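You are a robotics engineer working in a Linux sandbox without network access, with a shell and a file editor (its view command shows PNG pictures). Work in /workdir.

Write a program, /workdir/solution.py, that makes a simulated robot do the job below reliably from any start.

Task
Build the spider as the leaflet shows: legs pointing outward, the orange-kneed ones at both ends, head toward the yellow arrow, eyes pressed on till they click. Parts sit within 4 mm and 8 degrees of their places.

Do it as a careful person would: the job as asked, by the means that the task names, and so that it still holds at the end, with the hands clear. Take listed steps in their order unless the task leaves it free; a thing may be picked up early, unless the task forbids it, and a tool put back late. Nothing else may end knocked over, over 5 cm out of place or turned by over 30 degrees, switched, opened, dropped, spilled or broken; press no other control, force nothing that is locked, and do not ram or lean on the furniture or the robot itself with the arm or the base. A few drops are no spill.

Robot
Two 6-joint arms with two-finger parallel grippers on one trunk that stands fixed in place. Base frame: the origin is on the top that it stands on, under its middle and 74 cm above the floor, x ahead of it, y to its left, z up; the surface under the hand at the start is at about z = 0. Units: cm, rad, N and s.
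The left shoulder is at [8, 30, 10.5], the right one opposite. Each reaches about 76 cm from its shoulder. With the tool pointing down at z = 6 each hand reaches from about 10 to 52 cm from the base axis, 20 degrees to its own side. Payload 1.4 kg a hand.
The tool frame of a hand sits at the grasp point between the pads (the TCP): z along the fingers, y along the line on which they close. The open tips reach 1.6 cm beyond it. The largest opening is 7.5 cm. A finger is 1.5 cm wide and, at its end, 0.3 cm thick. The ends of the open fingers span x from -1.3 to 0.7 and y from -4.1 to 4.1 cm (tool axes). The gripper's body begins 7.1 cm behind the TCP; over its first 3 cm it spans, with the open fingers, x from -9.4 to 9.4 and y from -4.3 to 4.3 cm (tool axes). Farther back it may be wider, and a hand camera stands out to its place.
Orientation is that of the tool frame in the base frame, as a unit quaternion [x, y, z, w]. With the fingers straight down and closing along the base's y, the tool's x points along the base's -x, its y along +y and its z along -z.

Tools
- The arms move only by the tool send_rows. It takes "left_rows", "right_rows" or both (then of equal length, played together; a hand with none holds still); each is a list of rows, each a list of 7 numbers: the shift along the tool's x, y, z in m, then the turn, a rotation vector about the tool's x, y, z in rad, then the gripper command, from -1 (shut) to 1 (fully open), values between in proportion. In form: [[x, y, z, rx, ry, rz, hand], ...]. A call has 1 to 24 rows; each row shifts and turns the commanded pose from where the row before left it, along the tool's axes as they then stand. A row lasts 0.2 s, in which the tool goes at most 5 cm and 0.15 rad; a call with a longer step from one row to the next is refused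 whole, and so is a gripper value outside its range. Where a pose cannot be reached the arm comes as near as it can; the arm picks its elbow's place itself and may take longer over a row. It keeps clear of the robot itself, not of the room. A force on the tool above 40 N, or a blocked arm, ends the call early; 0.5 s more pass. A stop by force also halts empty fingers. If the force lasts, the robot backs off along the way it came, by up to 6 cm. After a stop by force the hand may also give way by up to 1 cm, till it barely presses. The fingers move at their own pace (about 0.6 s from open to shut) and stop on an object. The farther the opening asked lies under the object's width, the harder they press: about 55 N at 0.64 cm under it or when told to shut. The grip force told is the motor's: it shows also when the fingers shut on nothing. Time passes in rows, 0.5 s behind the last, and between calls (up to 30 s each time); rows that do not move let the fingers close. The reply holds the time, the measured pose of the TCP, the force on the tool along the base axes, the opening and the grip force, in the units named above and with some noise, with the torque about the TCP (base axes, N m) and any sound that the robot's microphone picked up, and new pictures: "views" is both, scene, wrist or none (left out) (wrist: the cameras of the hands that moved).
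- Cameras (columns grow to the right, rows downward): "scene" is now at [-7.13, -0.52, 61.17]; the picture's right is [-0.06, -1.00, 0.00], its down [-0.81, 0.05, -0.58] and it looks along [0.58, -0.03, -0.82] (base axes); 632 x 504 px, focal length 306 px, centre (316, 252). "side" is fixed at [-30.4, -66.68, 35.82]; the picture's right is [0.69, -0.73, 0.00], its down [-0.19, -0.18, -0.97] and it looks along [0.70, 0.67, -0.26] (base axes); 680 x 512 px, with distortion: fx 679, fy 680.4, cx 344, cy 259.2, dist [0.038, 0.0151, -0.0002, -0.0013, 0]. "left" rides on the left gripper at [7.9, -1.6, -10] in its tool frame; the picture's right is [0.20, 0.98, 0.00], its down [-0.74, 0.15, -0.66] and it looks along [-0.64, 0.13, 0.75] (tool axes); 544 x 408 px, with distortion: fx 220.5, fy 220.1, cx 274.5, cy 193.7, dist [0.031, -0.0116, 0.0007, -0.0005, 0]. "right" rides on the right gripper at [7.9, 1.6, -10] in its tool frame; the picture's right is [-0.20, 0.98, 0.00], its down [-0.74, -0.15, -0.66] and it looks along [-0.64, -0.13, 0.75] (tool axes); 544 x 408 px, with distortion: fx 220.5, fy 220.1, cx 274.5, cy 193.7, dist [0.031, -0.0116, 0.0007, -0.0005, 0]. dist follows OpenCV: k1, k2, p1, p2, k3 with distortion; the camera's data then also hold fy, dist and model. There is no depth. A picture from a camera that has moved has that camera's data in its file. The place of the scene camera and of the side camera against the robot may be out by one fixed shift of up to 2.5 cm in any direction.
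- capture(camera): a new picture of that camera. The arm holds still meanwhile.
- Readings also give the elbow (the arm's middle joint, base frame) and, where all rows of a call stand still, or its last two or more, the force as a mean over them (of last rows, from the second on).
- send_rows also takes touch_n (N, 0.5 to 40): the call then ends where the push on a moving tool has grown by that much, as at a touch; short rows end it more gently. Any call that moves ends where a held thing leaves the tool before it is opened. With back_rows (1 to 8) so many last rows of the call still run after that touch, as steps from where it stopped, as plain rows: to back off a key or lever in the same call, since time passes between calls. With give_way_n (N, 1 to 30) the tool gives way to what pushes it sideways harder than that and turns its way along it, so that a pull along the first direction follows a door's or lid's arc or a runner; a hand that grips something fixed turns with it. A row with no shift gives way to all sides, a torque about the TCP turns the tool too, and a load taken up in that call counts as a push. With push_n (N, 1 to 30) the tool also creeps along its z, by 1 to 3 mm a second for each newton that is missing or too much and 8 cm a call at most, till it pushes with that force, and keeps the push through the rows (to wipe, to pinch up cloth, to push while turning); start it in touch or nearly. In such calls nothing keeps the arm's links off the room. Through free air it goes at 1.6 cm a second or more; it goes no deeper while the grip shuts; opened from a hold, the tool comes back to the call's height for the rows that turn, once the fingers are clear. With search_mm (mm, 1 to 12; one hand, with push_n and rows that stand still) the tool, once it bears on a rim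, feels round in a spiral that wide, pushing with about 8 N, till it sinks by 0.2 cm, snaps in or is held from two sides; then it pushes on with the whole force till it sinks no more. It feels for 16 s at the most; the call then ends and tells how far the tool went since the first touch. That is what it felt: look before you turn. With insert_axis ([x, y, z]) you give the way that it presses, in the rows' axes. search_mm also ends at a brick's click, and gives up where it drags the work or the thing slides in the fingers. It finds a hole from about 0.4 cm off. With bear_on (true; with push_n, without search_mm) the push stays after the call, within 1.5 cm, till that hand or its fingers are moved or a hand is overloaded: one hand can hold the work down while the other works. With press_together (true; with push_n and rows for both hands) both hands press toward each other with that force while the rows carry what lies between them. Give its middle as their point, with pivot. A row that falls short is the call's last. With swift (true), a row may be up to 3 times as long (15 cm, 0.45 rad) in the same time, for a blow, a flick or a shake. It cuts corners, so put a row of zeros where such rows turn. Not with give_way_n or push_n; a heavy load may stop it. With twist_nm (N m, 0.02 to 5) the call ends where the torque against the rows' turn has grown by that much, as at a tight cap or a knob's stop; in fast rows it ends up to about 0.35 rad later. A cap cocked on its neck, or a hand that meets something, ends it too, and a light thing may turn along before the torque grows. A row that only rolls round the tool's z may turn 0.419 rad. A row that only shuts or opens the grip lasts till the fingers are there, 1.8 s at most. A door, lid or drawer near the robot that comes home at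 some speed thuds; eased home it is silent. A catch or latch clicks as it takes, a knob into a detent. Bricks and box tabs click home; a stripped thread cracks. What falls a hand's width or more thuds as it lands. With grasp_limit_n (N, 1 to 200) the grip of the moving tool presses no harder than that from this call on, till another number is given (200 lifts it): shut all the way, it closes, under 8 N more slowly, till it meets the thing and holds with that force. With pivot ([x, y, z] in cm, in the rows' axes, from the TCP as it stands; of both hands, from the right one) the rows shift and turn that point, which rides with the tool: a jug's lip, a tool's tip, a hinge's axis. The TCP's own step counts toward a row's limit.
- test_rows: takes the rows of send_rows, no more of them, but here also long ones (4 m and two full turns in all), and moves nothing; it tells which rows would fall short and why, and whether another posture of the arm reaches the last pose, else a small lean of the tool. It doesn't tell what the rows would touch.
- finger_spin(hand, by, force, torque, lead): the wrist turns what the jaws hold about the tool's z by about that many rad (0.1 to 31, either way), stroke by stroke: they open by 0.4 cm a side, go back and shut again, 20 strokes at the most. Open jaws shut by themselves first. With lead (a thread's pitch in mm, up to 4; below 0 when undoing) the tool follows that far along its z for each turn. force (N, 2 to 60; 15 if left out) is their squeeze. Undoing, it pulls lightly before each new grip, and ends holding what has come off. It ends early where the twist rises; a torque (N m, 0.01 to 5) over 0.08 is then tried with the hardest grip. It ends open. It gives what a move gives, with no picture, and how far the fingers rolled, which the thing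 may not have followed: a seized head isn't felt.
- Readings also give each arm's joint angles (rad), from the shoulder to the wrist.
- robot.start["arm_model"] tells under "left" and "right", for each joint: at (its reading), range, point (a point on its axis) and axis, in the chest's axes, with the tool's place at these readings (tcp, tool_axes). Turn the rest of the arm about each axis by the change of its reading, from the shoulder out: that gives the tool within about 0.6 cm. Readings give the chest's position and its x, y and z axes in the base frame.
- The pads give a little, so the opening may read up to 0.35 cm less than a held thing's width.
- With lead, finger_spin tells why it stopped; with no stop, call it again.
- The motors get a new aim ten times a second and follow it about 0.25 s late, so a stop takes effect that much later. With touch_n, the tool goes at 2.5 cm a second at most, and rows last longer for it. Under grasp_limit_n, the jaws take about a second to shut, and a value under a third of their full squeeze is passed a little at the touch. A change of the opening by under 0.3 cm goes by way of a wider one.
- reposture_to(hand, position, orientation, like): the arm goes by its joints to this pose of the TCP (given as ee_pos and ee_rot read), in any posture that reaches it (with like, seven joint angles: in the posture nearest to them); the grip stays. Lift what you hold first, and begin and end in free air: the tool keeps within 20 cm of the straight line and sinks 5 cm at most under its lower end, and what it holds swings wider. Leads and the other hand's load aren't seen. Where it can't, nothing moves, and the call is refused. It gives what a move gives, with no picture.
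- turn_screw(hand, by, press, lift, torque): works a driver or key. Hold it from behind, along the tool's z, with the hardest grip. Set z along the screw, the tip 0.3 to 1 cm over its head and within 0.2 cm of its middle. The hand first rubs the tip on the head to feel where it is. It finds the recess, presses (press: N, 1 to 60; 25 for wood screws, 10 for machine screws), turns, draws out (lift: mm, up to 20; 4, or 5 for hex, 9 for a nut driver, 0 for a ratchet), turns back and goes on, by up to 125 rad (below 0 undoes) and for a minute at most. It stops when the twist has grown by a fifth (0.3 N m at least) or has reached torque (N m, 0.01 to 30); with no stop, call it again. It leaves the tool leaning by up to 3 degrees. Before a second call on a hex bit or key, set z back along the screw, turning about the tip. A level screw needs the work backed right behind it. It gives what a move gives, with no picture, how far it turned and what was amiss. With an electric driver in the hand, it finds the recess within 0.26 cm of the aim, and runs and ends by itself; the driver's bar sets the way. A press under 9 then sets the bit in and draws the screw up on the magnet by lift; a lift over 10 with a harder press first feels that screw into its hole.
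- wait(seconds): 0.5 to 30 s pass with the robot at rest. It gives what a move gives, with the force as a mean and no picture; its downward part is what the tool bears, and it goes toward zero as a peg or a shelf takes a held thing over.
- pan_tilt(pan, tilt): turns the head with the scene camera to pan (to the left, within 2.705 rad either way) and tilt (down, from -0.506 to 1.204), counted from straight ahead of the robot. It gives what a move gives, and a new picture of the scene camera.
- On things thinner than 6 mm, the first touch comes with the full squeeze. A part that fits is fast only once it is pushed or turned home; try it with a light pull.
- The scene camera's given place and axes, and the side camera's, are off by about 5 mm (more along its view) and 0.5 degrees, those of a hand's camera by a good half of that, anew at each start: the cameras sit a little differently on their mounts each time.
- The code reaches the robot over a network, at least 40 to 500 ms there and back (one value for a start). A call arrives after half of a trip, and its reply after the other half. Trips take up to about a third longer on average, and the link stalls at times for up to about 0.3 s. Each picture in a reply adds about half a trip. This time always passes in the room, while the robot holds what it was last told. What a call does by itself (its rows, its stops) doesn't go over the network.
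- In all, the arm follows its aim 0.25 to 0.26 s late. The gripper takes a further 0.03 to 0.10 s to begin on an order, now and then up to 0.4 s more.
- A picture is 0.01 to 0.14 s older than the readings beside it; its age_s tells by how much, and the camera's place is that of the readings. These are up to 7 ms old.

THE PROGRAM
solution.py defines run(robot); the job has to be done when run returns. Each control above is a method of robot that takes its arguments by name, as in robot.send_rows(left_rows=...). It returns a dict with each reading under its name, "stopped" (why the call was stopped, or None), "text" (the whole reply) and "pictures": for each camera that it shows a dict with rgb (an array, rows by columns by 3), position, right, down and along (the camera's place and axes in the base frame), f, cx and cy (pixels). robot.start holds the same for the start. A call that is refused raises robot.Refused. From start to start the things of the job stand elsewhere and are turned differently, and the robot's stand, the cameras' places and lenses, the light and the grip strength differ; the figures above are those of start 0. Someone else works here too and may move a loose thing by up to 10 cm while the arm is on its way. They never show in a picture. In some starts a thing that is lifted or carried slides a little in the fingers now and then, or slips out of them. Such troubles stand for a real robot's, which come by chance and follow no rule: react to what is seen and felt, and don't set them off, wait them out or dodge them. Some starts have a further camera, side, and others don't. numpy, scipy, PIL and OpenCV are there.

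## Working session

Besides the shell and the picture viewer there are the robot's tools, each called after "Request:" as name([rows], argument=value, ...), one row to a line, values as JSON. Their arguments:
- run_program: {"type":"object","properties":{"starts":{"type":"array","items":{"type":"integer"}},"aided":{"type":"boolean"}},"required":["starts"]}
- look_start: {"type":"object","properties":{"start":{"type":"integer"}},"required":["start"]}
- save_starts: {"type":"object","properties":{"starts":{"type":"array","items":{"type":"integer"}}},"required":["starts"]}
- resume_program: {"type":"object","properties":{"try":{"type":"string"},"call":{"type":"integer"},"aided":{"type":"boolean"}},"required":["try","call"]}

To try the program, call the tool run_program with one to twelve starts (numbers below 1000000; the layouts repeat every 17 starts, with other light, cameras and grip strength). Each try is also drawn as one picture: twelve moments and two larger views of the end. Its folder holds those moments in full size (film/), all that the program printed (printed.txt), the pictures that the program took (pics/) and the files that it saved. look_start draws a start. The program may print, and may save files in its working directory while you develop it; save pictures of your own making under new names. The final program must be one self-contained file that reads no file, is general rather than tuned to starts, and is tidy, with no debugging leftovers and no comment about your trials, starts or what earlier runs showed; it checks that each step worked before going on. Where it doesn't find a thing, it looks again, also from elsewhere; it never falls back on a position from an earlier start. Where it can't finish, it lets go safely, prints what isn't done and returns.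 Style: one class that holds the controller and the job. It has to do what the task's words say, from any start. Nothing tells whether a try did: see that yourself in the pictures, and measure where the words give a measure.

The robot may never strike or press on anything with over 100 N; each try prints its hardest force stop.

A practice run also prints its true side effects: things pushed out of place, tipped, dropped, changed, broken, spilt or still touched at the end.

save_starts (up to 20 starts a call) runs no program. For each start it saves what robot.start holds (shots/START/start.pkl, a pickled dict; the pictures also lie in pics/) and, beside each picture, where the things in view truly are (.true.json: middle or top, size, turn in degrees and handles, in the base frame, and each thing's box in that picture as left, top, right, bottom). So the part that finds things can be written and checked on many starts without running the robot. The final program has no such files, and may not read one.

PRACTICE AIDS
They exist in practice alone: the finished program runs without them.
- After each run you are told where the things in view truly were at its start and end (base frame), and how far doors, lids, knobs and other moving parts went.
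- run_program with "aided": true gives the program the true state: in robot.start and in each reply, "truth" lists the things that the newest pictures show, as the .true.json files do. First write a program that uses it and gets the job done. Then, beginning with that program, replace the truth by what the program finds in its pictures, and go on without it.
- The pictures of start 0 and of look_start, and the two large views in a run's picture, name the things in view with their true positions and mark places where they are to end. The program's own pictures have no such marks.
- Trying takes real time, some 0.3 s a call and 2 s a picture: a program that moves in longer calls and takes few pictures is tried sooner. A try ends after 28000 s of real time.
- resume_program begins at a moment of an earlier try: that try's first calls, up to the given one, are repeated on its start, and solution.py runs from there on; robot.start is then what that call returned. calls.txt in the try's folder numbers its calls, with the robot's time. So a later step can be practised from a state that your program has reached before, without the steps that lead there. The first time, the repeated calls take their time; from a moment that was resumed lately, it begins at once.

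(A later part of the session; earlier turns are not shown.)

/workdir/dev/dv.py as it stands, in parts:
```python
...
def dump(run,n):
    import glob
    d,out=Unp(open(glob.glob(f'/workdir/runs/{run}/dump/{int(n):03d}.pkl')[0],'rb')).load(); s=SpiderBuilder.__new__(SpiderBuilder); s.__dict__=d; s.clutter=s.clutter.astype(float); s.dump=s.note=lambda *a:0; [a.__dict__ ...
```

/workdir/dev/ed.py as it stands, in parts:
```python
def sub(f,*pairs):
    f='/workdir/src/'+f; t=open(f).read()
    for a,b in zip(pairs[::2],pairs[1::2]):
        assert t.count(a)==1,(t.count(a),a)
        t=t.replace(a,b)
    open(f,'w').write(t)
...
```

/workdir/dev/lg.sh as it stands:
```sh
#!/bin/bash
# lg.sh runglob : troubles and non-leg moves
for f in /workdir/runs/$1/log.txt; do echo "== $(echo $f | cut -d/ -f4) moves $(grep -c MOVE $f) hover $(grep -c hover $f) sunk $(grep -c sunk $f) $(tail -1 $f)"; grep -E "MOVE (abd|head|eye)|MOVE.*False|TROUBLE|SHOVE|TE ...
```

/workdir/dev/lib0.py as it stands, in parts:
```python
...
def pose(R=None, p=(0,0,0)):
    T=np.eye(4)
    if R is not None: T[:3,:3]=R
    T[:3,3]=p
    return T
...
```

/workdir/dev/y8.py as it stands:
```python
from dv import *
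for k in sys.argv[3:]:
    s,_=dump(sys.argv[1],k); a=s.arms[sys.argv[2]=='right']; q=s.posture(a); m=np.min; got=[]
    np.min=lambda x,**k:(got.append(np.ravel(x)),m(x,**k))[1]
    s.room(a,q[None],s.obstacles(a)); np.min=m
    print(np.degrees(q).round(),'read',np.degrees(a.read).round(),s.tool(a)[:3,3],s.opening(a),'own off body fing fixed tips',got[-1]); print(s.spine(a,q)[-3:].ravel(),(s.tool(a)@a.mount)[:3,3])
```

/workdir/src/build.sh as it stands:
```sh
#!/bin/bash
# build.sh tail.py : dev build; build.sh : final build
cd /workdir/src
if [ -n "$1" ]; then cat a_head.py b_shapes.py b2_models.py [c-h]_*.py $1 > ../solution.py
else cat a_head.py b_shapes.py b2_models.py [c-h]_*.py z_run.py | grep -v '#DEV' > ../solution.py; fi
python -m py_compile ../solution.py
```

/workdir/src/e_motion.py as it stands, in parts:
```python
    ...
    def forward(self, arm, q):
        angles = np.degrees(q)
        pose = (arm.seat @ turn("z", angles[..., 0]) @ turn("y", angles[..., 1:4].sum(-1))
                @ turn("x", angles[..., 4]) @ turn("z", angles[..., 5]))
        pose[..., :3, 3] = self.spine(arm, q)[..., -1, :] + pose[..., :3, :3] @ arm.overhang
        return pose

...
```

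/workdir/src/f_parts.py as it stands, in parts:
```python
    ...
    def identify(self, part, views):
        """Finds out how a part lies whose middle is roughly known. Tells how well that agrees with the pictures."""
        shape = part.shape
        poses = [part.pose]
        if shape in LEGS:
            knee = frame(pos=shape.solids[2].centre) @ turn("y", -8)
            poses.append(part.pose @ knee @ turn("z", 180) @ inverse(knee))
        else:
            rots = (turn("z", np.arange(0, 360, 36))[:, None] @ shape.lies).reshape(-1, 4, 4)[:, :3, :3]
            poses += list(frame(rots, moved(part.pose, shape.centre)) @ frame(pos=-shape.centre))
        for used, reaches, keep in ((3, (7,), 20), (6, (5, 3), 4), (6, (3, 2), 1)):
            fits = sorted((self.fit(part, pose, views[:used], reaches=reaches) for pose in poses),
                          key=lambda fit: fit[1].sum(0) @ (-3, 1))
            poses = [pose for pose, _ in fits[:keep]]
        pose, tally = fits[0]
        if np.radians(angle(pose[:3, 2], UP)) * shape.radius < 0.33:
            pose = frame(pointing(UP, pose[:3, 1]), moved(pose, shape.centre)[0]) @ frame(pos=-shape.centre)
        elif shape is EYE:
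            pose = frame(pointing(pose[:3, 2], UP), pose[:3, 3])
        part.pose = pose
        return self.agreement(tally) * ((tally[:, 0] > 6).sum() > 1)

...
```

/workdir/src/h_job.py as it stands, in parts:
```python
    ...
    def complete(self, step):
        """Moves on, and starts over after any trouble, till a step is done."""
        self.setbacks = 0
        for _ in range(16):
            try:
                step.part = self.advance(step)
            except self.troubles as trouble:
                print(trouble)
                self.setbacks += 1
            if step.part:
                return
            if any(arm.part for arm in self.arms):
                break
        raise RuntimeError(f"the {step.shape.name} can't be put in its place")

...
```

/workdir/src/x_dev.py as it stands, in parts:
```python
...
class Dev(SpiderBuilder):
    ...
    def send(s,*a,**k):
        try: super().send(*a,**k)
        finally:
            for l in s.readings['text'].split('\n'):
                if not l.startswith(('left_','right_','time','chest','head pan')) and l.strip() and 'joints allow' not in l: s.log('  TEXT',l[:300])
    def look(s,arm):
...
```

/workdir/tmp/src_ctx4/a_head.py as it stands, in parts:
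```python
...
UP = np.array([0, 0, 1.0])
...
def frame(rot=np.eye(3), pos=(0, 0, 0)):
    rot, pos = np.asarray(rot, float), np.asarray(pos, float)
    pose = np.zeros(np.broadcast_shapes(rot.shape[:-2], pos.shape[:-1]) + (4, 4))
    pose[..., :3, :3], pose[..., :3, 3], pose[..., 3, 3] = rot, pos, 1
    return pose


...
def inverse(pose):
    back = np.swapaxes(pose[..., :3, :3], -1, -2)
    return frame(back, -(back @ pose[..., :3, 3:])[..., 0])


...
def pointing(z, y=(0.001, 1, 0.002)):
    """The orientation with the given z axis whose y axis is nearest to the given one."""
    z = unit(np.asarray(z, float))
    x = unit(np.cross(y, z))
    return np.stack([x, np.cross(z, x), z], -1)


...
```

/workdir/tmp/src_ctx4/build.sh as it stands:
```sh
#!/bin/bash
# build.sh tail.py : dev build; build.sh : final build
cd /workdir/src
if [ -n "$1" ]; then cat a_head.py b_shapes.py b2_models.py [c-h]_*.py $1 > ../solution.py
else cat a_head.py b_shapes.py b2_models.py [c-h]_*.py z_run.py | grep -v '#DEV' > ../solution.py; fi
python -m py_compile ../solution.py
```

```bash
cat /tmp/bash_jobs.1000/60bd40e49159/std*
```

```text
t165 L60(8>8) t165 L43(22>43) t100 R41(40>36) t0 R11(37>38) OK 78s
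t100 L40(5>5) t100 L41(5>5) t100 L31(25>51) t0 R6(37>38) OK 73s
t100 L41(5>5) t100 L32(25>51) t0 R6(37>38) OK 41s
t165 L44(22>43) t100 R41(40>36) t0 R9(37>38) OK 41s
t100 L50(5>5) t100 L28(25>51) t0 L6(15>15) OK 44s
t100 L51(20>20) t100 L28(25>51) t0 R6(37>38) OK 48s
t165 L60(8>8) t165 L44(22>43) t100 R42(40>36) t0 R8(30>30) OK 81s
t100 L44(2>2) t100 L27(25>51) t0 L7(15>15) OK 42s

t165 L60(9>9) t165 L45(45>20) t100 L39(10>10) t100 L35(40>36) t0 L7(38>37) OK 107s
t100 L38(2>2) t100 L36(40>36) t0 L7(38>37) OK 40s
t100 L38(2>2) t100 L40(2>2) t100 L38(40>36) t0 L6(38>37) OK 73s
t165 L77(15>15) t165 L52(22>43) t100 R32(40>36) t0 R9(15>16) OK 107s
t100 L59(15>15) t100 L26(32>43) t0 L6(37>37) OK 71s
t100 L38(2>2) t100 L33(47>28) t0 L7(38>37) OK 42s
t165 L61(9>9) t165 L45(45>20) t100 L38(2>2) t100 L25(32>43) t0 L6(37>37) OK 129s
t100 L42(5>5) t100 L34(40>36) t0 L6(37>37) OK 39s
```

```bash
cd /workdir/dev; python - <<'E'
from ed import *
sub('h_job.py',"for _ in range(16):","for _ in range(24):")
E
../src/build.sh x_dev.py; rm -rf ../runs/01[0-9]_*/pics ../runs/02[0-3]_*/pics
```

```text
(no output)
```

Request:
run_program(starts=[33,37,46,24,32,60,28])

```text
start 33: the program ran to its end; ended at 3228 s after 1046 calls; force stops 1, the hardest at 40 N; side effects: none; picture: runs/025_start33/film.png
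truly, at the start (base frame, cm): web board middle [35.3, -0.4, 2.6], turned -87.0 degrees; long spider leg middle [39.5, -32.0, 6.1], turned -7.0 degrees; long spider leg middle [40.0, -27.5, 6.1], turned -7.0 degrees; short spider leg middle [37.6, -35.9, 5.5], turned -7.0 degrees; short spider leg middle [39.1, -23.4, 5.5], turned -7.0 degrees; short spider leg middle [44.8, 20.6, 5.5], turned 2.0 degrees; short spider leg middle [44.5, 29.0, 5.5], turned 2.0 degrees; long spider leg middle [46.0, 24.9, 6.1], turned 2.0 degrees; long spider leg middle [45.7, 33.3, 6.1], turned 2.0 degrees; spider abdomen middle [25.7, -23.3, 4.8], turned -74.0 degrees; spider head middle [21.0, 33.0, 2.6], turned -116.0 degrees; spider eye middle [21.5, 19.0, 1.0], turned -25.0 degrees; spider eye middle [20.6, 22.2, 0.8], turned -9.0 degrees; parts stand middle [39.4, 26.8, 2.4], turned -88.0 degrees; parts stand middle [33.1, -29.0, 2.4], turned -97.0 degrees; yellow plug middle [34.9, -46.0, 0.7], turned 176.0 degrees
truly, at the end (base frame, cm): web board middle [35.3, -0.4, 2.6], turned -87.0 degrees; long spider leg middle [43.1, 5.8, 6.5], turned 42.0 degrees; long spider leg middle [26.8, 4.9, 6.5], turned 145.0 degrees; short spider leg middle [37.5, 6.8, 5.9], turned 75.0 degrees; short spider leg middle [32.4, 6.6, 5.9], turned 109.0 degrees; short spider leg middle [38.2, -7.3, 5.9], turned -69.0 degrees; short spider leg middle [33.1, -7.6, 5.9], turned -103.0 degrees; long spider leg middle [27.4, -6.5, 6.5], turned -139.0 degrees; long spider leg middle [43.7, -5.7, 6.5], turned -35.0 degrees; spider abdomen middle [45.5, 0.1, 5.4], turned -87.0 degrees; spider head middle [27.6, -0.8, 4.5], turned -87.0 degrees; spider eye middle [28.4, -1.9, 7.3], turned -125.0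 degrees; spider eye middle [31.2, 20.7, 2.2], turned 32.0 degrees; parts stand middle [33.1, -29.0, 2.4], turned -97.0 degrees; parts stand middle [39.4, 26.7, 2.4], turned -88.0 degrees; yellow plug middle [34.9, -46.0, 0.7], turned 176.0 degrees
truly, parts that move: brown prop box lid flap turns from 90 (shut) to 0 (open) degrees: 0 at the start, 0 to 0 on the way, 0 at the end
the right arm stopped: stopped in row 12 (right hand): the force on the tool passed its limit at 40 N (the readings are from after the stop); the commanded pose is now the measured one
the eye has escaped the fingers
the eye had to be pushed out of a corner
the eye can't be put in its place
Not put in place: eye

start 37: the program ran to its end; ended at 5033 s after 1619 calls; force stops 0; side effects: none; picture: runs/025_start37/film.png
truly, at the start (base frame, cm): web board middle [33.8, -0.5, 2.6], turned -93.0 degrees; long spider leg middle [42.9, -31.4, 6.1], turned -6.0 degrees; long spider leg middle [43.4, -27.2, 6.1], turned -6.0 degrees; short spider leg middle [41.2, -35.4, 5.5], turned -6.0 degrees; short spider leg middle [42.5, -22.9, 5.5], turned -6.0 degrees; short spider leg middle [37.7, 22.1, 5.5], turned 2.0 degrees; short spider leg middle [37.3, 30.5, 5.5], turned 2.0 degrees; long spider leg middle [38.9, 26.3, 6.1], turned 2.0 degrees; long spider leg middle [38.5, 34.7, 6.1], turned 2.0 degrees; spider abdomen middle [29.1, -31.2, 4.8], turned 16.0 degrees; spider head middle [12.4, 33.4, 2.0], turned -121.0 degrees; spider eye middle [23.8, 22.0, 2.2], turned -115.0 degrees; spider eye middle [27.1, 16.2, 0.8], turned 114.0 degrees; parts stand middle [36.6, -28.6, 2.4], turned -96.0 degrees; parts stand middle [32.2, 28.1, 2.4], turned -88.0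 degrees; yellow plug middle [34.9, -46.0, 0.7], turned 176.0 degrees
truly, at the end (base frame, cm): web board middle [33.9, -0.5, 2.6], turned -93.0 degrees; long spider leg middle [25.9, 5.5, 6.5], turned 141.0 degrees; long spider leg middle [42.2, 5.0, 6.5], turned 37.0 degrees; short spider leg middle [31.7, 6.7, 5.9], turned 104.0 degrees; short spider leg middle [36.7, 6.5, 5.9], turned 71.0 degrees; short spider leg middle [31.1, -7.4, 5.9], turned -109.0 degrees; short spider leg middle [36.1, -7.6, 5.9], turned -75.0 degrees; long spider leg middle [41.7, -6.6, 6.5], turned -41.0 degrees; long spider leg middle [25.4, -5.7, 6.5], turned -146.0 degrees; spider abdomen middle [44.1, -0.9, 5.4], turned -92.0 degrees; spider head middle [26.2, -0.2, 4.5], turned -92.0 degrees; spider eye middle [26.9, -1.3, 7.3], turned 153.0 degrees; spider eye middle [28.0, -51.4, 1.0], turned 8.0 degrees; parts stand middle [32.2, 28.1, 2.4], turned -88.0 degrees; parts stand middle [36.6, -28.6, 2.4], turned -96.0 degrees; yellow plug middle [34.9, -46.0, 0.7], turned 176.0 degrees
truly, parts that move: brown prop box lid flap turns from 90 (shut) to 0 (open) degrees: 0 at the start, 0 to 0 on the way, 0 at the end; brown prop box left lid wing turns from 90 (shut) to 0 (open) degrees: 0 at the start, 0 to 0 on the way, 0 at the end
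the head had to be pushed out of a corner
the left arm stopped: out of reach
the left arm stopped: out of reach
the head doesn't find its socket
the head doesn't find its socket
the head is no longer where it was
the eye is no longer where it was
the eye had to be pushed out of a corner
the eye had to be pushed out of a corner
the eye had to be pushed out of a corner
the eye had to be pushed out of a corner
the eye had to be pushed out of a corner
the eye had to be pushed out of a corner
the eye had to be pushed out of a corner
the eye had to be pushed out of a corner
the eye had to be pushed out of a corner
the eye had to be pushed out of a corner
the eye had to be pushed out of a corner
the eye had to be pushed out of a corner
the eye had to be pushed out of a corner
the eye had to be pushed out of a corner
the eye had to be pushed out of a corner
the eye had to be pushed out of a corner
the eye had to be pushed out of a corner
the eye can't be put in its place
Not put in place: eye

start 46: the program ran to its end; ended at 1745 s after 811 calls; force stops 0; side effects: none; picture: runs/025_start46/film.png
truly, at the start (base frame, cm): web board middle [36.7, 1.9, 2.6], turned -87.0 degrees; long spider leg middle [44.8, -31.7, 6.1], turned -3.0 degrees; long spider leg middle [45.0, -27.5, 6.1], turned -3.0 degrees; short spider leg middle [43.2, -35.8, 5.5], turned -3.0 degrees; short spider leg middle [43.9, -23.3, 5.5], turned -3.0 degrees; short spider leg middle [43.4, 21.6, 5.5], turned -1.0 degrees; short spider leg middle [43.5, 30.0, 5.5], turned -1.0 degrees; long spider leg middle [44.8, 25.8, 6.1], turned -1.0 degrees; long spider leg middle [44.9, 34.2, 6.1], turned -1.0 degrees; spider abdomen middle [17.7, -31.6, 3.6], turned 142.0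 degrees; spider head middle [21.9, 28.7, 3.8], turned -79.0 degrees; spider eye middle [29.0, 21.1, 2.2], turned 163.0 degrees; spider eye middle [34.9, 26.5, 2.2], turned -7.0 degrees; parts stand middle [38.2, 28.0, 2.4], turned -91.0 degrees; parts stand middle [38.3, -29.2, 2.4], turned -93.0 degrees; yellow plug middle [34.9, -46.0, 0.7], turned 176.0 degrees
truly, at the end (base frame, cm): web board middle [36.7, 1.9, 2.6], turned -87.0 degrees; long spider leg middle [28.3, 7.3, 6.5], turned 144.0 degrees; long spider leg middle [44.5, 8.1, 6.5], turned 42.0 degrees; short spider leg middle [33.9, 8.9, 5.9], turned 109.0 degrees; short spider leg middle [39.1, 9.1, 5.9], turned 74.0 degrees; short spider leg middle [39.7, -5.0, 5.9], turned -69.0 degrees; short spider leg middle [34.5, -5.3, 5.9], turned -104.0 degrees; long spider leg middle [28.8, -4.2, 6.5], turned -139.0 degrees; long spider leg middle [45.1, -3.5, 6.5], turned -36.0 degrees; spider abdomen middle [46.9, 2.4, 5.4], turned -87.0 degrees; spider head middle [29.1, 1.6, 4.5], turned -88.0 degrees; spider eye middle [29.9, 0.4, 7.3], turned 66.0 degrees; spider eye middle [29.8, 2.7, 7.3], turned -106.0 degrees; parts stand middle [38.3, -29.2, 2.4], turned -93.0 degrees; parts stand middle [38.2, 28.0, 2.4], turned -91.0 degrees; yellow plug middle [34.9, -46.0, 0.7], turned 176.0 degrees
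truly, parts that move: brown prop box lid flap turns from 90 (shut) to 0 (open) degrees: 0 at the start, 0 to 0 on the way, 0 at the end; brown prop box left lid wing turns from 90 (shut) to 0 (open) degrees: 0 at the start, 0 to 0 on the way, 0 at the end
the abdomen doesn't find its socket
the abdomen doesn't find its socket
The spider is built.

start 24: the program ran to its end; ended at 3613 s after 1145 calls; force stops 1, the hardest at 40 N; side effects: none; picture: runs/025_start24/film.png
truly, at the start (base frame, cm): web board middle [38.2, -1.2, 2.6], turned -89.0 degrees; long spider leg middle [46.0, -30.8, 6.1], turned 8.0 degrees; long spider leg middle [45.4, -26.6, 6.1], turned 8.0 degrees; short spider leg middle [45.2, -35.1, 5.5], turned 8.0 degrees; short spider leg middle [43.5, -22.6, 5.5], turned 8.0 degrees; short spider leg middle [42.5, 21.9, 5.5], turned 0.0 degrees; short spider leg middle [42.5, 30.3, 5.5], turned 0.0 degrees; long spider leg middle [43.8, 26.1, 6.1], turned 0.0 degrees; long spider leg middle [43.8, 34.5, 6.1], turned 0.0 degrees; spider abdomen middle [26.0, -35.7, 4.8], turned -94.0 degrees; spider head middle [26.2, 43.1, 2.1], turned -96.0 degrees; spider eye middle [28.3, 17.1, 1.0], turned -54.0 degrees; spider eye middle [41.8, 17.5, 1.0], turned -169.0 degrees; parts stand middle [37.3, 28.2, 2.4], turned -90.0 degrees; parts stand middle [39.2, -29.6, 2.4], turned -82.0 degrees; yellow plug middle [34.9, -46.0, 0.7], turned 176.0 degrees
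truly, at the end (base frame, cm): web board middle [38.2, -1.2, 2.6], turned -89.0 degrees; long spider leg middle [29.9, 4.3, 6.5], turned 143.0 degrees; long spider leg middle [46.1, 4.8, 6.5], turned 41.0 degrees; short spider leg middle [35.5, 5.9, 5.9], turned 108.0 degrees; short spider leg middle [40.6, 5.9, 5.9], turned 74.0 degrees; short spider leg middle [40.9, -8.2, 5.9], turned -71.0 degrees; short spider leg middle [35.8, -8.3, 5.9], turned -106.0 degrees; long spider leg middle [30.2, -7.2, 6.5], turned -139.0 degrees; long spider leg middle [46.5, -6.7, 6.5], turned -37.0 degrees; spider abdomen middle [48.4, -0.9, 5.4], turned -88.0 degrees; spider head middle [30.5, -1.3, 4.5], turned -89.0 degrees; spider eye middle [31.2, -0.2, 7.3], turned 126.0 degrees; spider eye middle [31.3, -2.5, 7.3], turned 93.0 degrees; parts stand middle [37.3, 28.2, 2.4], turned -90.0 degrees; parts stand middle [39.2, -29.4, 2.4], turned -83.0 degrees; yellow plug middle [34.9, -46.0, 0.7], turned 176.0 degrees
truly, parts that move: brown prop box lid flap turns from 90 (shut) to 0 (open) degrees: 0 at the start, 0 to 0 on the way, 0 at the end
the eye is no longer where it was
the eye had to be pushed out of a corner
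the eye had to be pushed out of a corner
the eye is not to be made out in the fingers
the eye is not to be made out in the fingers
the eye is not to be made out in the fingers
the eye is not to be made out in the fingers
the eye is not to be made out in the fingers
the eye had to be let go
the eye had to be pushed out of a corner
the eye had to be pushed out of a corner
the eye had to be pushed out of a corner
the right arm stopped: stopped in row 13 (right hand): the force on the tool passed its limit at 40 N (the readings are from after the stop); the commanded pose is now the measured one
The spider is built.

start 32: the program ran to its end; ended at 2422 s after 899 calls; force stops 0; side effects: none; picture: runs/025_start32/film.png
truly, at the start (base frame, cm): web board middle [39.4, -1.4, 2.6], turned -91.0 degrees; long spider leg middle [43.0, -32.3, 6.1], turned -1.0 degrees; long spider leg middle [43.1, -28.4, 6.1], turned -3.0 degrees; short spider leg middle [41.5, -36.5, 5.5], turned -1.0 degrees; short spider leg middle [41.8, -23.9, 5.5], turned -1.0 degrees; short spider leg middle [42.9, 22.1, 5.5], turned 0.0 degrees; short spider leg middle [42.9, 30.5, 5.5], turned 0.0 degrees; long spider leg middle [44.2, 26.3, 6.1], turned 0.0 degrees; long spider leg middle [44.2, 34.7, 6.1], turned 0.0 degrees; spider abdomen middle [29.7, -33.8, 4.8], turned 7.0 degrees; spider head middle [30.9, 32.4, 3.8], turned 48.0 degrees; spider eye middle [23.7, 17.8, 1.0], turned 8.0 degrees; spider eye middle [27.7, 18.3, 0.8], turned -167.0 degrees; parts stand middle [37.7, 28.3, 2.4], turned -90.0 degrees; parts stand middle [36.5, -30.0, 2.4], turned -91.0 degrees; yellow plug middle [34.9, -46.0, 0.7], turned 176.0 degrees
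truly, at the end (base frame, cm): web board middle [29.9, -2.7, 2.6], turned -92.0 degrees; long spider leg middle [43.0, -32.3, 6.1], turned -1.0 degrees; long spider leg middle [43.1, -28.4, 6.1], turned -3.0 degrees; short spider leg middle [41.5, -36.5, 5.5], turned -1.0 degrees; short spider leg middle [41.8, -23.9, 5.5], turned -1.0 degrees; short spider leg middle [42.9, 22.1, 5.5], turned 0.0 degrees; short spider leg middle [42.9, 30.5, 5.5], turned 0.0 degrees; long spider leg middle [44.2, 26.3, 6.1], turned 0.0 degrees; long spider leg middle [44.2, 34.7, 6.1], turned 0.0 degrees; spider abdomen middle [48.8, -15.1, 3.5], turned 111.0 degrees; spider head middle [30.9, 32.4, 3.8], turned 48.0 degrees; spider eye middle [23.7, 17.8, 1.0], turned 8.0 degrees; spider eye middle [27.7, 18.3, 0.8], turned -167.0 degrees; parts stand middle [37.7, 28.3, 2.4], turned -90.0 degrees; parts stand middle [36.5, -30.0, 2.4], turned -91.0 degrees; yellow plug middle [34.9, -46.0, 0.7], turned 176.0 degrees
the abdomen is no longer where it was
the abdomen is no longer where it was
the abdomen lies where no hand can get at it
the abdomen had to be pushed out of a corner
the abdomen is no longer where it was
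the abdomen is no longer where it was
the abdomen had to be pushed out of a corner
the abdomen can't be put in its place
Not put in place: abdomen, long leg, long leg, short leg, short leg, short leg, short leg, long leg, long leg, head, eye, eye

start 60: the program ran to its end; ended at 1821 s after 704 calls; force stops 0; side effects: none; picture: runs/025_start60/film.png
truly, at the start (base frame, cm): web board middle [39.3, 39.4, 2.6], turned -90.0 degrees; long spider leg middle [35.8, 8.9, 6.1], turned 11.0 degrees; long spider leg middle [35.0, 13.0, 6.1], turned 11.0 degrees; short spider leg middle [35.3, 4.5, 5.5], turned 11.0 degrees; short spider leg middle [32.8, 16.9, 5.5], turned 11.0 degrees; short spider leg middle [40.5, 61.9, 5.5], turned -4.0 degrees; short spider leg middle [41.0, 70.3, 5.5], turned -4.0 degrees; long spider leg middle [42.1, 66.0, 6.1], turned -4.0 degrees; long spider leg middle [42.6, 74.4, 6.1], turned -4.0 degrees; spider abdomen middle [14.0, -3.3, 3.6], turned -66.0 degrees; spider head middle [9.0, 70.0, 2.1], turned 112.0 degrees; spider eye middle [19.5, 59.7, 1.0], turned -35.0 degrees; spider eye middle [31.3, 59.2, 1.0], turned 52.0 degrees; blue plug middle [39.1, -26.2, 0.7], turned 180.0 degrees; red plug middle [30.7, -23.2, 0.7], turned 180.0 degrees; black plug middle [22.3, -25.2, 0.7], turned 180.0 degrees
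truly, at the end (base frame, cm): web board middle [39.3, 39.4, 2.6], turned -90.0 degrees; long spider leg middle [47.6, 45.0, 6.5], turned 37.0 degrees; long spider leg middle [47.5, 33.7, 6.5], turned -37.0 degrees; short spider leg middle [42.0, 46.4, 5.9], turned 71.0 degrees; short spider leg middle [36.8, 32.3, 5.9], turned -106.0 degrees; short spider leg middle [41.8, 32.3, 5.9], turned -73.0 degrees; short spider leg middle [36.7, 46.5, 5.9], turned 107.0 degrees; long spider leg middle [31.1, 33.7, 6.5], turned -142.0 degrees; long spider leg middle [31.1, 45.1, 6.5], turned 142.0 degrees; spider abdomen middle [49.5, 39.3, 5.4], turned -90.0 degrees; spider head middle [31.7, 39.5, 4.5], turned -90.0 degrees; spider eye middle [32.4, 38.3, 7.3], turned -150.0 degrees; spider eye middle [32.4, 40.6, 7.3], turned 74.0 degrees; red plug middle [30.7, -23.2, 0.7], turned 180.0 degrees; blue plug middle [39.1, -26.2, 0.7], turned 180.0 degrees; black plug middle [22.3, -25.2, 0.7], turned 180.0 degrees
the head is no longer where it was
The spider is built.

start 28: the program ran to its end; ended at 1371 s after 572 calls; force stops 0; side effects: none; picture: runs/025_start28/film.png
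truly, at the start (base frame, cm): web board middle [32.0, 2.0, 2.6], turned 87.0 degrees; long spider leg middle [38.3, -29.0, 6.1], turned 22.0 degrees; long spider leg middle [36.7, -25.1, 6.1], turned 22.0 degrees; short spider leg middle [38.6, -33.4, 5.5], turned 22.0 degrees; short spider leg middle [33.9, -21.7, 5.5], turned 22.0 degrees; short spider leg middle [43.8, 22.2, 5.5], turned 0.0 degrees; short spider leg middle [43.8, 30.6, 5.5], turned 0.0 degrees; long spider leg middle [45.1, 26.4, 6.1], turned 0.0 degrees; long spider leg middle [45.1, 34.8, 6.1], turned 0.0 degrees; spider abdomen middle [26.9, -43.3, 3.6], turned -4.0 degrees; spider head middle [32.7, 32.3, 3.8], turned 167.0 degrees; spider eye middle [23.8, 25.7, 2.2], turned -111.0 degrees; spider eye middle [31.7, 22.0, 2.2], turned -94.0 degrees; parts stand middle [38.5, 28.5, 2.4], turned -90.0 degrees; parts stand middle [31.4, -29.5, 2.4], turned -68.0 degrees; yellow plug middle [34.2, -47.8, 0.7], turned -162.0 degrees
truly, at the end (base frame, cm): web board middle [32.0, 2.0, 2.6], turned 87.0 degrees; long spider leg middle [40.5, 7.3, 6.5], turned 34.0 degrees; long spider leg middle [24.1, 8.2, 6.5], turned 139.0 degrees; short spider leg middle [34.9, 9.0, 5.9], turned 70.0 degrees; short spider leg middle [29.9, 9.3, 5.9], turned 103.0 degrees; short spider leg middle [34.2, -5.2, 5.9], turned -76.0 degrees; short spider leg middle [29.1, -4.9, 5.9], turned -110.0 degrees; long spider leg middle [39.8, -4.1, 6.5], turned -41.0 degrees; long spider leg middle [23.5, -3.2, 6.5], turned -145.0 degrees; spider abdomen middle [21.8, 2.6, 5.4], turned 87.0 degrees; spider head middle [39.6, 1.6, 4.5], turned 88.0 degrees; spider eye middle [38.8, 0.5, 7.3], turned 147.0 degrees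; spider eye middle [38.9, 2.8, 7.3], turned -163.0 degrees; parts stand middle [31.4, -29.5, 2.4], turned -68.0 degrees; parts stand middle [38.5, 28.5, 2.4], turned -90.0 degrees; yellow plug middle [34.2, -47.8, 0.7], turned -162.0 degrees
The spider is built.
```

```bash
cd /workdir/dev; ./lg.sh '025_start33' 100 | tail -n +7 | sed 's/ w1.6//; s/False//' | head -34; ./lg.sh '025_start24' 100 | grep -v "pushed out"| sed 's/ w1.6//; s/False//' | tail -n +8 | uniq -f1 | head -32
```

```text
1149 eye right 92.8 [20.1 21.5 1.0] tilt 101 > [42.5 -26.7 3.1 ] tool 50>30 
1192 TEXT stops so far: 1, the hardest at 40 N
1192 TEXT stopped in row 12 (right hand): the force on the tool passed its limit at 40 N (the readin
1192 TROUBLE the right arm stopped: stopped in row 12 (right hand): the force on the tool passed its
1197 TEXT stops so far: 1, the hardest at 40 N
1198 eye right 106.8 [20.1 21.5 1.1] tilt 101 > [28.0 -28.4 3.1 ] tool 50>30 
1228 TEXT stops so far: 1, the hardest at 40 N
1236 TEXT stops so far: 1, the hardest at 40 N
1239 TEXT stops so far: 1, the hardest at 40 N
1245 TEXT stops so far: 1, the hardest at 40 N
1248 TEXT stops so far: 1, the hardest at 40 N
1251 TEXT stops so far: 1, the hardest at 40 N
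1255 TEXT stops so far: 1, the hardest at 40 N
1256 TEXT stops so far: 1, the hardest at 40 N
1257 TEXT stops so far: 1, the hardest at 40 N
1260 TEXT stops so far: 1, the hardest at 40 N
1260 TROUBLE the eye has escaped the fingers
1268 TEXT stops so far: 1, the hardest at 40 N
1271 TEXT stops so far: 1, the hardest at 40 N
1278 TEXT stops so far: 1, the hardest at 40 N
1282 TEXT stops so far: 1, the hardest at 40 N
1289 TEXT stops so far: 1, the hardest at 40 N
1291 TEXT stops so far: 1, the hardest at 40 N
1300 TEXT stops so far: 1, the hardest at 40 N
1305 TEXT stops so far: 1, the hardest at 40 N
1312 TEXT stops so far: 1, the hardest at 40 N
1319 TEXT stops so far: 1, the hardest at 40 N
1323 TEXT stops so far: 1, the hardest at 40 N
1323 SHOVE left [20.6 27.1 2.1] [17.9 16.2 2.1]
1354 TEXT stops so far: 1, the hardest at 40 N
1358 TEXT stops so far: 1, the hardest at 40 N
1361 TEXT stops so far: 1, the hardest at 40 N
1367 TEXT stops so far: 1, the hardest at 40 N
1371 TEXT stops so far: 1, the hardest at 40 N
1307 eye left 5.1 [42.4 17.3 -0.0] tilt 0 > [31.7 -2.7 6.3] tool 30>30 True
1361 TEXT heard: snap
1381 eye left 59.3 [28.9 16.7 1.8] tilt 164 > [16.6 -0.8 1.9 ] tool 13>22 
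1473 eye left 53.6 [16.4 -0.7 1.9] tilt 165 > [16.6 -0.8 1.9 ] tool 15>15 
1573 eye left 54.9 [16.2 -0.3 1.9] tilt 165 > [23.3 13.9 1.9 ] tool 13>9 
1667 SHOVE left [21.5 12.5 2.2] [31.2 17.1 2.2]
1782 SHOVE left [21.5 10.6 2.0] [28.4 17. 2.0]
1902 eye right 87.9 [29.1 17.0 0.9] tilt 100 > [32.6 -42.1 1.9 ] tool 30>50 
2012 eye right 62.1 [32.7 -42.3 2.1] tilt 140 > [21.9 -16.8 1.9 ] tool 40>15 
2105 eye right 58.1 [22.0 -16.8 1.9] tilt 165 > [22.7 -44.9 1.9 ] tool 12>11 
2196 eye right 58.7 [22.8 -44.8 2.4] tilt 165 > [22.7 -44.9 1.9 ] tool 11>11 
2292 eye right 58.9 [22.9 -44.8 2.3] tilt 166 > [22.7 -44.9 1.9 ] tool 11>11 
2393 eye right 58.2 [22.9 -45.0 2.3] tilt 166 > [22.7 -44.9 1.9 ] tool 11>11 
2485 eye right 58.6 [22.9 -45.1 2.4 ] tilt 165 > [22.7 -44.9 1.9 ] tool 11>11 
2572 eye right 59.2 [22.8 -44.8 2.4] tilt 165 > [22.7 -44.9 1.9 ] tool 11>11 
2662 eye right 58.8 [22.4 -45.0 2.4] tilt 165 > [9.5 4.6 1.9 ] tool 15>8 
2753 eye left 60.1 [9.9 4.7 2.1] tilt 164 > [15.3 9.0 1.9 ] tool 9>17 
2847 eye left 55.3 [15.1 9.1 1.9] tilt 165 > [15.3 9.0 1.9 ] tool 15>15 
2936 eye left 57.0 [15.1 9.1 1.9] tilt 164 > [15.3 9.0 1.9 ] tool 14>9 
2996 TROUBLE the eye is not to be made out in the fingers
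3024 TROUBLE the eye had to be let go
3075 SHOVE right [15.4 12.2 2.2 ] [13.2 0.6 2.2 ]
3177 SHOVE left [12.4 9.2 1.8] [17.3 -1.4 1.8]
3282 eye right 97.3 [15.9 3.4 1.0] tilt 102 > [25.9 -7.0 3.5 ] tool 48>33 
3375 SHOVE right [27.5 -4.8 3.2] [19.3 -13.1 3.2]
3491 eye right 29.6 [21.5 -4.0 1.0] tilt 100 > [31.6 -0.4 6.3] tool 43>59 True
3512 TEXT stops so far: 1, the hardest at 40 N
3512 TEXT stopped in row 13 (right hand): the force on the tool passed its limit at 40 N (the readin
3512 TROUBLE the right arm stopped: stopped in row 13 (right hand): the force on the tool passed its
3518 TEXT stops so far: 1, the hardest at 40 N
3519 eye right 37.5 [21.6 -4.0 1.0] tilt 100 > [31.6 -0.4 6.3] tool 43>59 True
3527 TEXT stops so far: 1, the hardest at 40 N
```

```bash
cd /workdir/dev; python - <<'E'
from ed import *
sub('f_parts.py',"pose = frame(pointing(pose[:3, 2], UP), pose[:3, 3])","pose = frame(pointing(pose[:3, 2], np.cross(UP, pose[:3, 2])), pose[:3, 3])")
sub('x_dev.py',"('left_','right_','time','chest','head pan')","('left_','right_','time','chest','head pan','stops so far')")
E
../src/build.sh x_dev.py; sed -i 's/ \$f | tr -s/ $f | grep -v "stops so far" | tr -s/' lg.sh
for r in 33 24; do grep -v "stops so" ../runs/025_start$r/log.txt | grep -B3 -A5 "TROUBLE the right arm st" | cut -c1-110; n=$(grep -A1 "TROUBLE the right arm st" ../runs/025_start$r/log.txt | tail -1 | grep -oP '#\K\d+'); python y8.py 025_start$r right $n; done; grep -E " 11(7|8|9)[0-9]\." ../runs/025_start33/calls.txt | tr '\n' ' '; grep -E " 35(0|1)[0-9]\." ../runs/025_start24/calls.txt | tr '\n' ' '
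```

```text
1149 MOVE eye right cost 92.8 w1.6 [20.12 21.59  1.05] tilt 101 > [ 42.58 -26.71   3.1 ] tool 50>30 False
1189      #46 locate eye 0.72 [0.1] [-0.04  0.06 -0.03 -0.01 -0.01 -0.  ]
1192   TEXT stopped in row 12 (right hand): the force on the tool passed its limit at 40 N (the readings are f
1192 TROUBLE the right arm stopped: stopped in row 12 (right hand): the force on the tool passed its limit at 
1192      #47 trouble
1198 MOVE eye right cost 106.8 w1.6 [20.15 21.56  1.11] tilt 101 > [ 28.09 -28.47   3.1 ] tool 50>30 False
1239      #48 locate eye 0.59 [0.1] [-0.7   0.13 -0.1   0.23  1.4   0.01]
1245    at grasp [-0.21 -0.18 -0.23]
1248    at grasp [ 0.05 -0.21 -0.3 ]
[71. 31. 89. 10. -8. 13.] read [71. 31. 89. 11. -7. 13.] [20.08 21.16  2.07] 2.21 own off body fing fixed tips [28.73 36.11  3.    3.    0.09  0.51  0.61]
[ 10.91 -15.17  33.22  18.02   5.47  20.58  19.88  10.84  15.85] [13.97  9.27  3.23]
3491 MOVE eye right cost 29.6 w1.6 [21.57 -4.05  1.03] tilt 100 > [31.67 -0.46  6.31] tool 43>59 True
3508      #119 locate eye 0.68 [0.1] [ 0.05  0.04 -0.02 -0.07 -0.03  0.01]
3512   TEXT stopped in row 13 (right hand): the force on the tool passed its limit at 40 N (the readings are f
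3512 TROUBLE the right arm stopped: stopped in row 13 (right hand): the force on the tool passed its limit at 
3512      #120 trouble
3519 MOVE eye right cost 37.5 w1.6 [21.62 -4.06  1.07] tilt 100 > [31.67 -0.46  6.31] tool 43>59 True
3534      #121 locate eye 0.68 [0.03] [-0.04 -0.05  0.03 -0.03  0.02  0.02]
3540    at grasp [ 0.25  0.22 -0.26]
3543    at grasp [ 0.2   0.19 -0.24]
[ 63. -20. 141.  16.   4. -16.] read [ 63. -20. 140.  17.   2. -15.] [20.67 -6.17  1.99] 2.19 own off body fing fixed tips [ 6.51 12.8   0.27  3.    0.21  0.31  0.72]
[  2.55 -35.68  35.69  12.35 -16.63  22.39  14.67 -12.19  16.95] [ 14.91 -17.24   3.74]
525 1179.9 s send_rows 526 1185.2 s send_rows 527 1188.6 s send_rows 528 1188.7 s capture 529 1191.6 s send_rows 530 1196.8 s send_rows 531 1197.6 s reposture_to 1104 3500.2 s send_rows 1105 3505.0 s send_rows 1106 3508.5 s send_rows 1107 3508.7 s capture 1108 3512.1 s send_rows 1109 3517.9 s send_rows 1110 3518.8 s reposture_to 
```

```bash
cd /workdir/dev; head -42 ../runs/025_start32/log.txt | grep -v "identify \(long\|short\|eye\|head\)" | cut -c1-130 | head -20; cat > y10.py <<'E'
from dv import *
s,(V,lo,hi)=dump('025_start32',1); print(s.board[:3,3],[v.play for v in V])
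for a in s.arms:
    print(a.name,np.degrees(a.bias))
    print(np.array([(s.forward(a,r+a.bias)@a.mount@inverse(f))[:2,3] for r,f in a.sightings]).T)
E
python y10.py; python - <<'E'
import cv2,glob,numpy as np
F=sorted(glob.glob('/workdir/runs/025_start32/film/*'))[:6]; print([f.split('/')[-1] for f in F])
I=[cv2.imread(f)[60:330,110:530] for f in F]; cv2.imwrite('/workdir/tmp/b.png',np.vstack([np.hstack(I[:3]),np.hstack(I[3:])]))
E
```

```text
246      #1 survey
246      identify abdomen 6 0.89 [ 28.7 -34.4   5.9] tilt 0
281      #2 study
281      identify abdomen 3 0.90 [ 28.7 -34.4   6.1] tilt 0
289 MOVE abdomen right cost 14.9 w5.7 [ 28.73 -34.36   3.12] tilt 0 > [16.62  3.86  1.6 ] tool 15>15 False
303      #3 locate abdomen 0.84 [0.1] [ 0.04  0.05 -0.05 -0.29  0.34  0.35]
309    at grasp [-0.04 -0.02  0.01]
311    grip 5.57 5.7
321      #4 locate abdomen 0.84 [0.1] [ 0.09 -0.07 -0.01  0.37 -0.39 -0.66]
346      #5 study
346      identify abdomen 3 0.21 [16.9  3.8  4.8] tilt 169
366      #6 study
366      identify abdomen 5 0.19 [16.7  3.7  4.6] tilt 171
366 TROUBLE the abdomen is no longer where it was
366      #7 trouble
393      #8 survey
393      identify abdomen 6 0.93 [16.9  4.2  6.3] tilt 0
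414      #9 study
414      identify abdomen 3 0.89 [16.9  4.2  6.4] tilt 0
422 MOVE abdomen left cost 1.5 w5.7 [16.89  4.22  3.44] tilt 0 > [48.11 -1.4   3.45] tool 38>38 True
[38.21 -1.31  0.  ] [0.03, 0.1, 0.03, 0.03, 0.03, 0.1, 0.1, 0.03, 0.03, 0.03, 0.1, 0.03, 0.1, 0.03, 0.1]
left [ 0.77  0.25  0.69  3.09  0.7  -0.98]
[[38.23 38.23 38.3  38.28 38.09 38.21 38.15 38.2  38.31 38.12]
 [-1.35 -1.33 -1.26 -1.2  -1.4  -1.22 -1.37 -1.37 -1.14 -1.39]]
right [-0.37  0.15  0.28  2.   -1.5   1.66]
[[38.2  38.18 38.23 38.19 38.32 38.35 38.11 38.18 38.2  38.19]
 [-1.23 -1.32 -1.34 -1.26 -1.36 -1.43 -1.16 -1.38 -1.32 -1.32]]
['00_0s.png', '01_44s.png', '02_108s.png', '03_200s.png', '04_330s.png', '05_527s.png']
```

View /workdir/tmp/b.png

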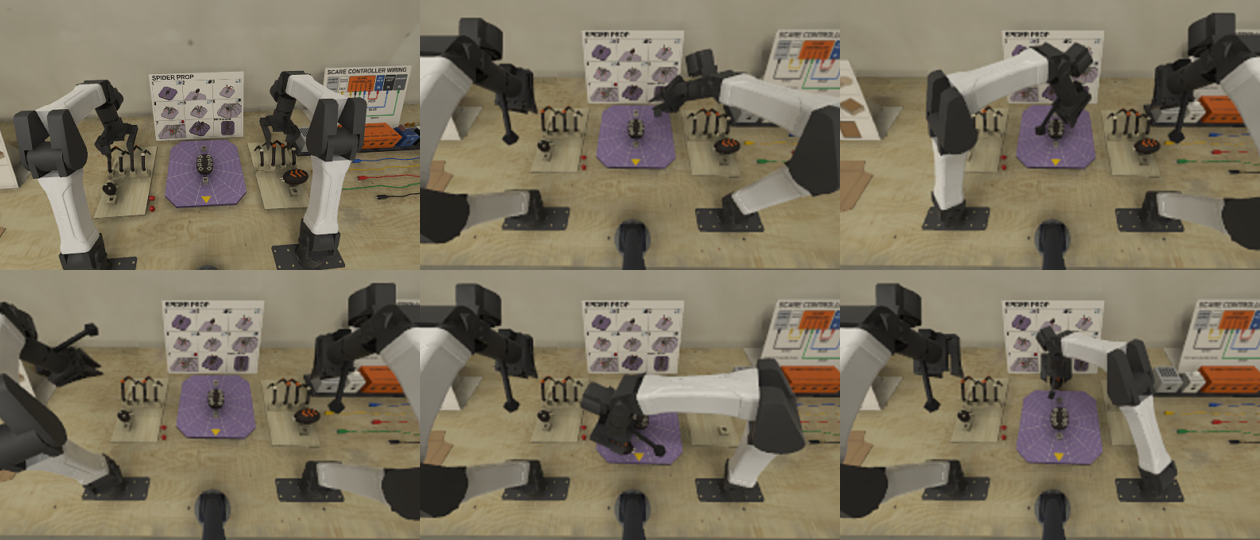

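```bash
cd /workdir/dev; ./lg.sh 025_start37 150 | sed -n 5,16p; ./lg.sh 025_start46 150 | sed -n 2,9p; grep -m1 -B18 "doesn't find" ../runs/025_start46/log.txt | cut -c1-110;  grep -m1 -B11 "doesn't find" ../runs/025_start37/log.txt | cut -c1-110; grep -m1 -B1 "not to be made" ../runs/025_start24/log.txt | cut -c1-110
```

```text
1059 head left 40.8 w3.8 [15. 39.7 2.3 ] tilt 80 > [37.2 45.8 1.3] tool 20>14 False
1083 TEXT left hand out of reach, approached as far as the arm can: row 9 (row 9: the arm would meet the robot's body; short by 0.5 cm and 0.07 rad)
1083 TROUBLE the left arm stopped: out of reach
1091 head left 58.0 w3.8 [15.1 39.6 2.4 ] tilt 81 > [14.7 11.8 1.3] tool 21>14 False
1136 TEXT left hand out of reach, approached as far as the arm can: row 9 (row 9: the arm would meet the robot's body; short by 0.5 cm and 0.07 rad)
1136 TROUBLE the left arm stopped: out of reach
1144 head left 60.0 w1.1 [15.2 39.6 2.4] tilt 82 > [13.4 6.2 2.2] tool 19>6 False
1232 head left 30.6 w3.8 [13.3 6.5 2. ] tilt 81 > [29.2 47.0 1.6 ] tool 43>37 False
1331 head left 25.7 w4.8 [29.2 46.4 2.1 ] tilt 19 > [28.2 -0.2 3.6] tool 11>30 True
1577 TROUBLE the head doesn't find its socket
1794 TROUBLE the head doesn't find its socket
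1850 TROUBLE the head is no longer where it was
253 abdomen right 76.8 w5.7 [16.0 -32.3 5.7] tilt 179 > [28.3 -5.5 7.3] tool 27>27 False
340 abdomen left 50.6 w5.7 [28.3 -5.4 7.2] tilt 180 > [35.0 49. 4.3] tool 46>47 False
413 abdomen left 28.8 w5.4 [34. 49.5 3.9] tilt 108 > [32.5 49.3 1.3] tool 25>31 False
477 abdomen left 28.3 w5.4 [33.1 49.3 2.1] tilt 73 > [32.5 49.3 1.3] tool 15>27 False
541 abdomen left 9.5 w5.7 [32.7 49.5 2.2] tilt 73 > [45.5 2.1 3.4] tool 45>60 True
716 TROUBLE the abdomen doesn't find its socket
862 TROUBLE the abdomen doesn't find its socket
912 abdomen left 0.9 w5.7 [33.7 51.3 1.9] tilt 0 > [45.5 2.1 3.4] tool 30>30 True
642    sunk -0.8 0.35 [ 0.15 -0.09  1.62] [-4.2  3.1  4.3] 0
646    sunk -0.8 0.5 [ 0.31 -0.26  1.73] [-3.5  2.8  3.4] 0
651    sunk -0.8 0.7 [ 0.63 -0.47  1.75] [ 0.8 -0.8  1.6] 0
655      #19 locate abdomen 0.84 [0.03, 0.03] [-0.02 -0.06 -0.01 -1.33  0.19 -1.25]
659    hover [ 0.13 -0.16  0.39]
662    hover [ 0.02 -0.08  0.15]
666    hover [ 0.12 -0.12  0.15]
670    hover [-0.08 -0.05 -0.04]
675    sunk -0.8 0.35 [ 0.7  -0.48  1.74] [-0.5  0.3  2. ] 0
679    sunk -0.8 0.5 [ 0.66 -0.46  1.74] [-1.6  0.6  3.3] 0
683    sunk -0.8 0.7 [ 0.82 -0.37  1.75] [-0.9 -0.5  1.3] 0
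687      #20 locate abdomen 0.80 [0.03, 0.03] [-0.01 -0.01  0.01  0.36  0.53 -1.76]
691    hover [ 0.1  -0.12  0.43]
695    hover [ 0.1  -0.2   0.28]
698    hover [-0.02  0.01  0.04]
704    sunk -0.8 0.35 [ 0.36 -0.83  1.75] [-0.5 -0.2  1.8] 0
708    sunk -0.8 0.5 [ 0.35 -0.72  1.75] [-1.3  0.9  4.1] 0
712    sunk -0.8 0.7 [ 0.75 -0.33  1.76] [ 2.4 -3.2  0. ] 0
716    TROUBLE the abdomen doesn't find its socket
1521    sunk -0.8 0.35 [ 0.2  -0.02  2.05] [-2.6  2.2  4. ] 0
1526    sunk -0.8 0.5 [ 0.18 -0.01  2.04] [-2.9  8.1  3.2] 0
1531    sunk -0.8 0.7 [ 0.18 -0.01  2.02] [-2.8  3.2  4. ] 0
1536      #51 locate head 0.66 [0.03, 0.03] [ 0.    0.04  0.02  0.91  0.05 -0.22]
1541    hover [-0.24  0.02 -0.19]
1545    hover [-0.24  0.03 -0.16]
1549    hover [-0.25  0.03 -0.13]
1553    hover [-0.24  0.04 -0.11]
1562    sunk -0.8 0.35 [ 0.2  -0.03  2.06] [ 0.5 -4.2  5.5] 0
1567    sunk -0.8 0.5 [ 0.19 -0.04  2.04] [-1.1 -1.8  4.4] 0
1572    sunk -0.8 0.7 [ 0.18 -0.02  2.03] [-2.6  4.3  3.9] 0
1577    TROUBLE the head doesn't find its socket
2996      #99 locate eye 0.38 [0.1] [-0.05 -0.04  0.02 -2.11  0.49 -0.18]
2996    TROUBLE the eye is not to be made out in the fingers
```

```bash
cd /workdir/dev; for n in $(grep -A1 "TROUBLE the left arm st" ../runs/025_start37/log.txt | grep -oP '#\K\d+'); do python y8.py 025_start37 left $n; done; grep -A14 "^541 MOVE" ../runs/025_start46/log.txt | cut -c1-110 | tail -12; grep -A12 "^1331 MOVE" ../runs/025_start37/log.txt | cut -c1-110 | tail -10; python w1.py 025_start46 5 16 19; cp ../tmp/a.png ../tmp/b.png; n=$(grep -A12 "^1331 MOVE" ../runs/025_start37/log.txt | grep -oP '#\K\d+' | sed -n 2p); python w1.py 025_start37 6 $n 51; python -c "
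import cv2,numpy as np
cv2.imwrite('/workdir/tmp/a.png',np.vstack([cv2.imread('/workdir/tmp/%s.png'%x) for x in 'ba']))"
```

```text
[ 88. -11. 124.  86.   8. -76.] read [ 88. -12. 124.  90.   7. -79.] [13.06 41.62  5.47] 5.38 own off body fing fixed tips [ 1.74 10.87  3.    3.    0.56  2.85  1.2 ]
[ 5.58 26.94 36.82  6.61 50.21 27.15  6.58 47.87 20.12] [19.74 44.58 16.31]
[ 89. -10. 124.  87.   9. -76.] read [ 89. -11. 124.  90.   8. -78.] [13.09 41.26  5.56] 5.38 own off body fing fixed tips [ 1.47 10.8   3.    3.    0.59  2.98  1.32]
[ 5.64 27.2  36.87  6.24 50.34 26.87  6.25 47.81 19.91] [19.52 44.59 16.44]
558    grip 5.51 5.7
572      #16 locate abdomen 0.80 [0.03, 0.03] [-0.02 -0.02  0.04  0.67 -0.28 -0.42]
576    hover [ 0.24 -0.02  0.37]
579    hover [ 0.11 -0.01  0.2 ]
582    hover [-0.04  0.01 -0.1 ]
588    sunk -0.8 0.35 [ 0.16 -0.22  1.7 ] [-3.5  2.4  2.8] 0
592    sunk -0.8 0.5 [ 0.22 -0.23  1.73] [-3.9  2.7  3.7] 0
596    sunk -0.8 0.7 [ 0.85 -0.57  1.75] [ 1.3 -1.   0.4] 0
600      #17 locate abdomen 0.80 [0.03, 0.03] [-0.03 -0.03  0.   -1.    0.44 -0.69]
604    hover [ 0.2  -0.17  0.35]
608    hover [-0.01 -0.07  0.11]
613    sunk -0.8 0.35 [ 0.16 -0.14  1.66] [-2.3  2.2  3.4] 0
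1358    at grasp [ 0.01 -0.01  0.03]
1360    grip 4.59 4.75
1378      #47 locate head 0.66 [0.03, 0.03] [-0.01 -0.01  0.1   0.11 -0.58 -0.4 ]
1384    hover [-0.23  0.   -0.18]
1388    hover [-0.22  0.01 -0.16]
1392    hover [-0.23  0.02 -0.13]
1396    hover [-0.17  0.02 -0.11]
1404    sunk -0.8 0.35 [ 0.18 -0.02  2.06] [-2.5  1.1  4.3] 0
1409    sunk -0.8 0.5 [ 0.17 -0.02  2.03] [-2.  -1.4  3. ] 0
1414    sunk -0.8 0.7 [ 0.16 -0.03  2.02] [-3.8 -1.7  4.5] 0
```

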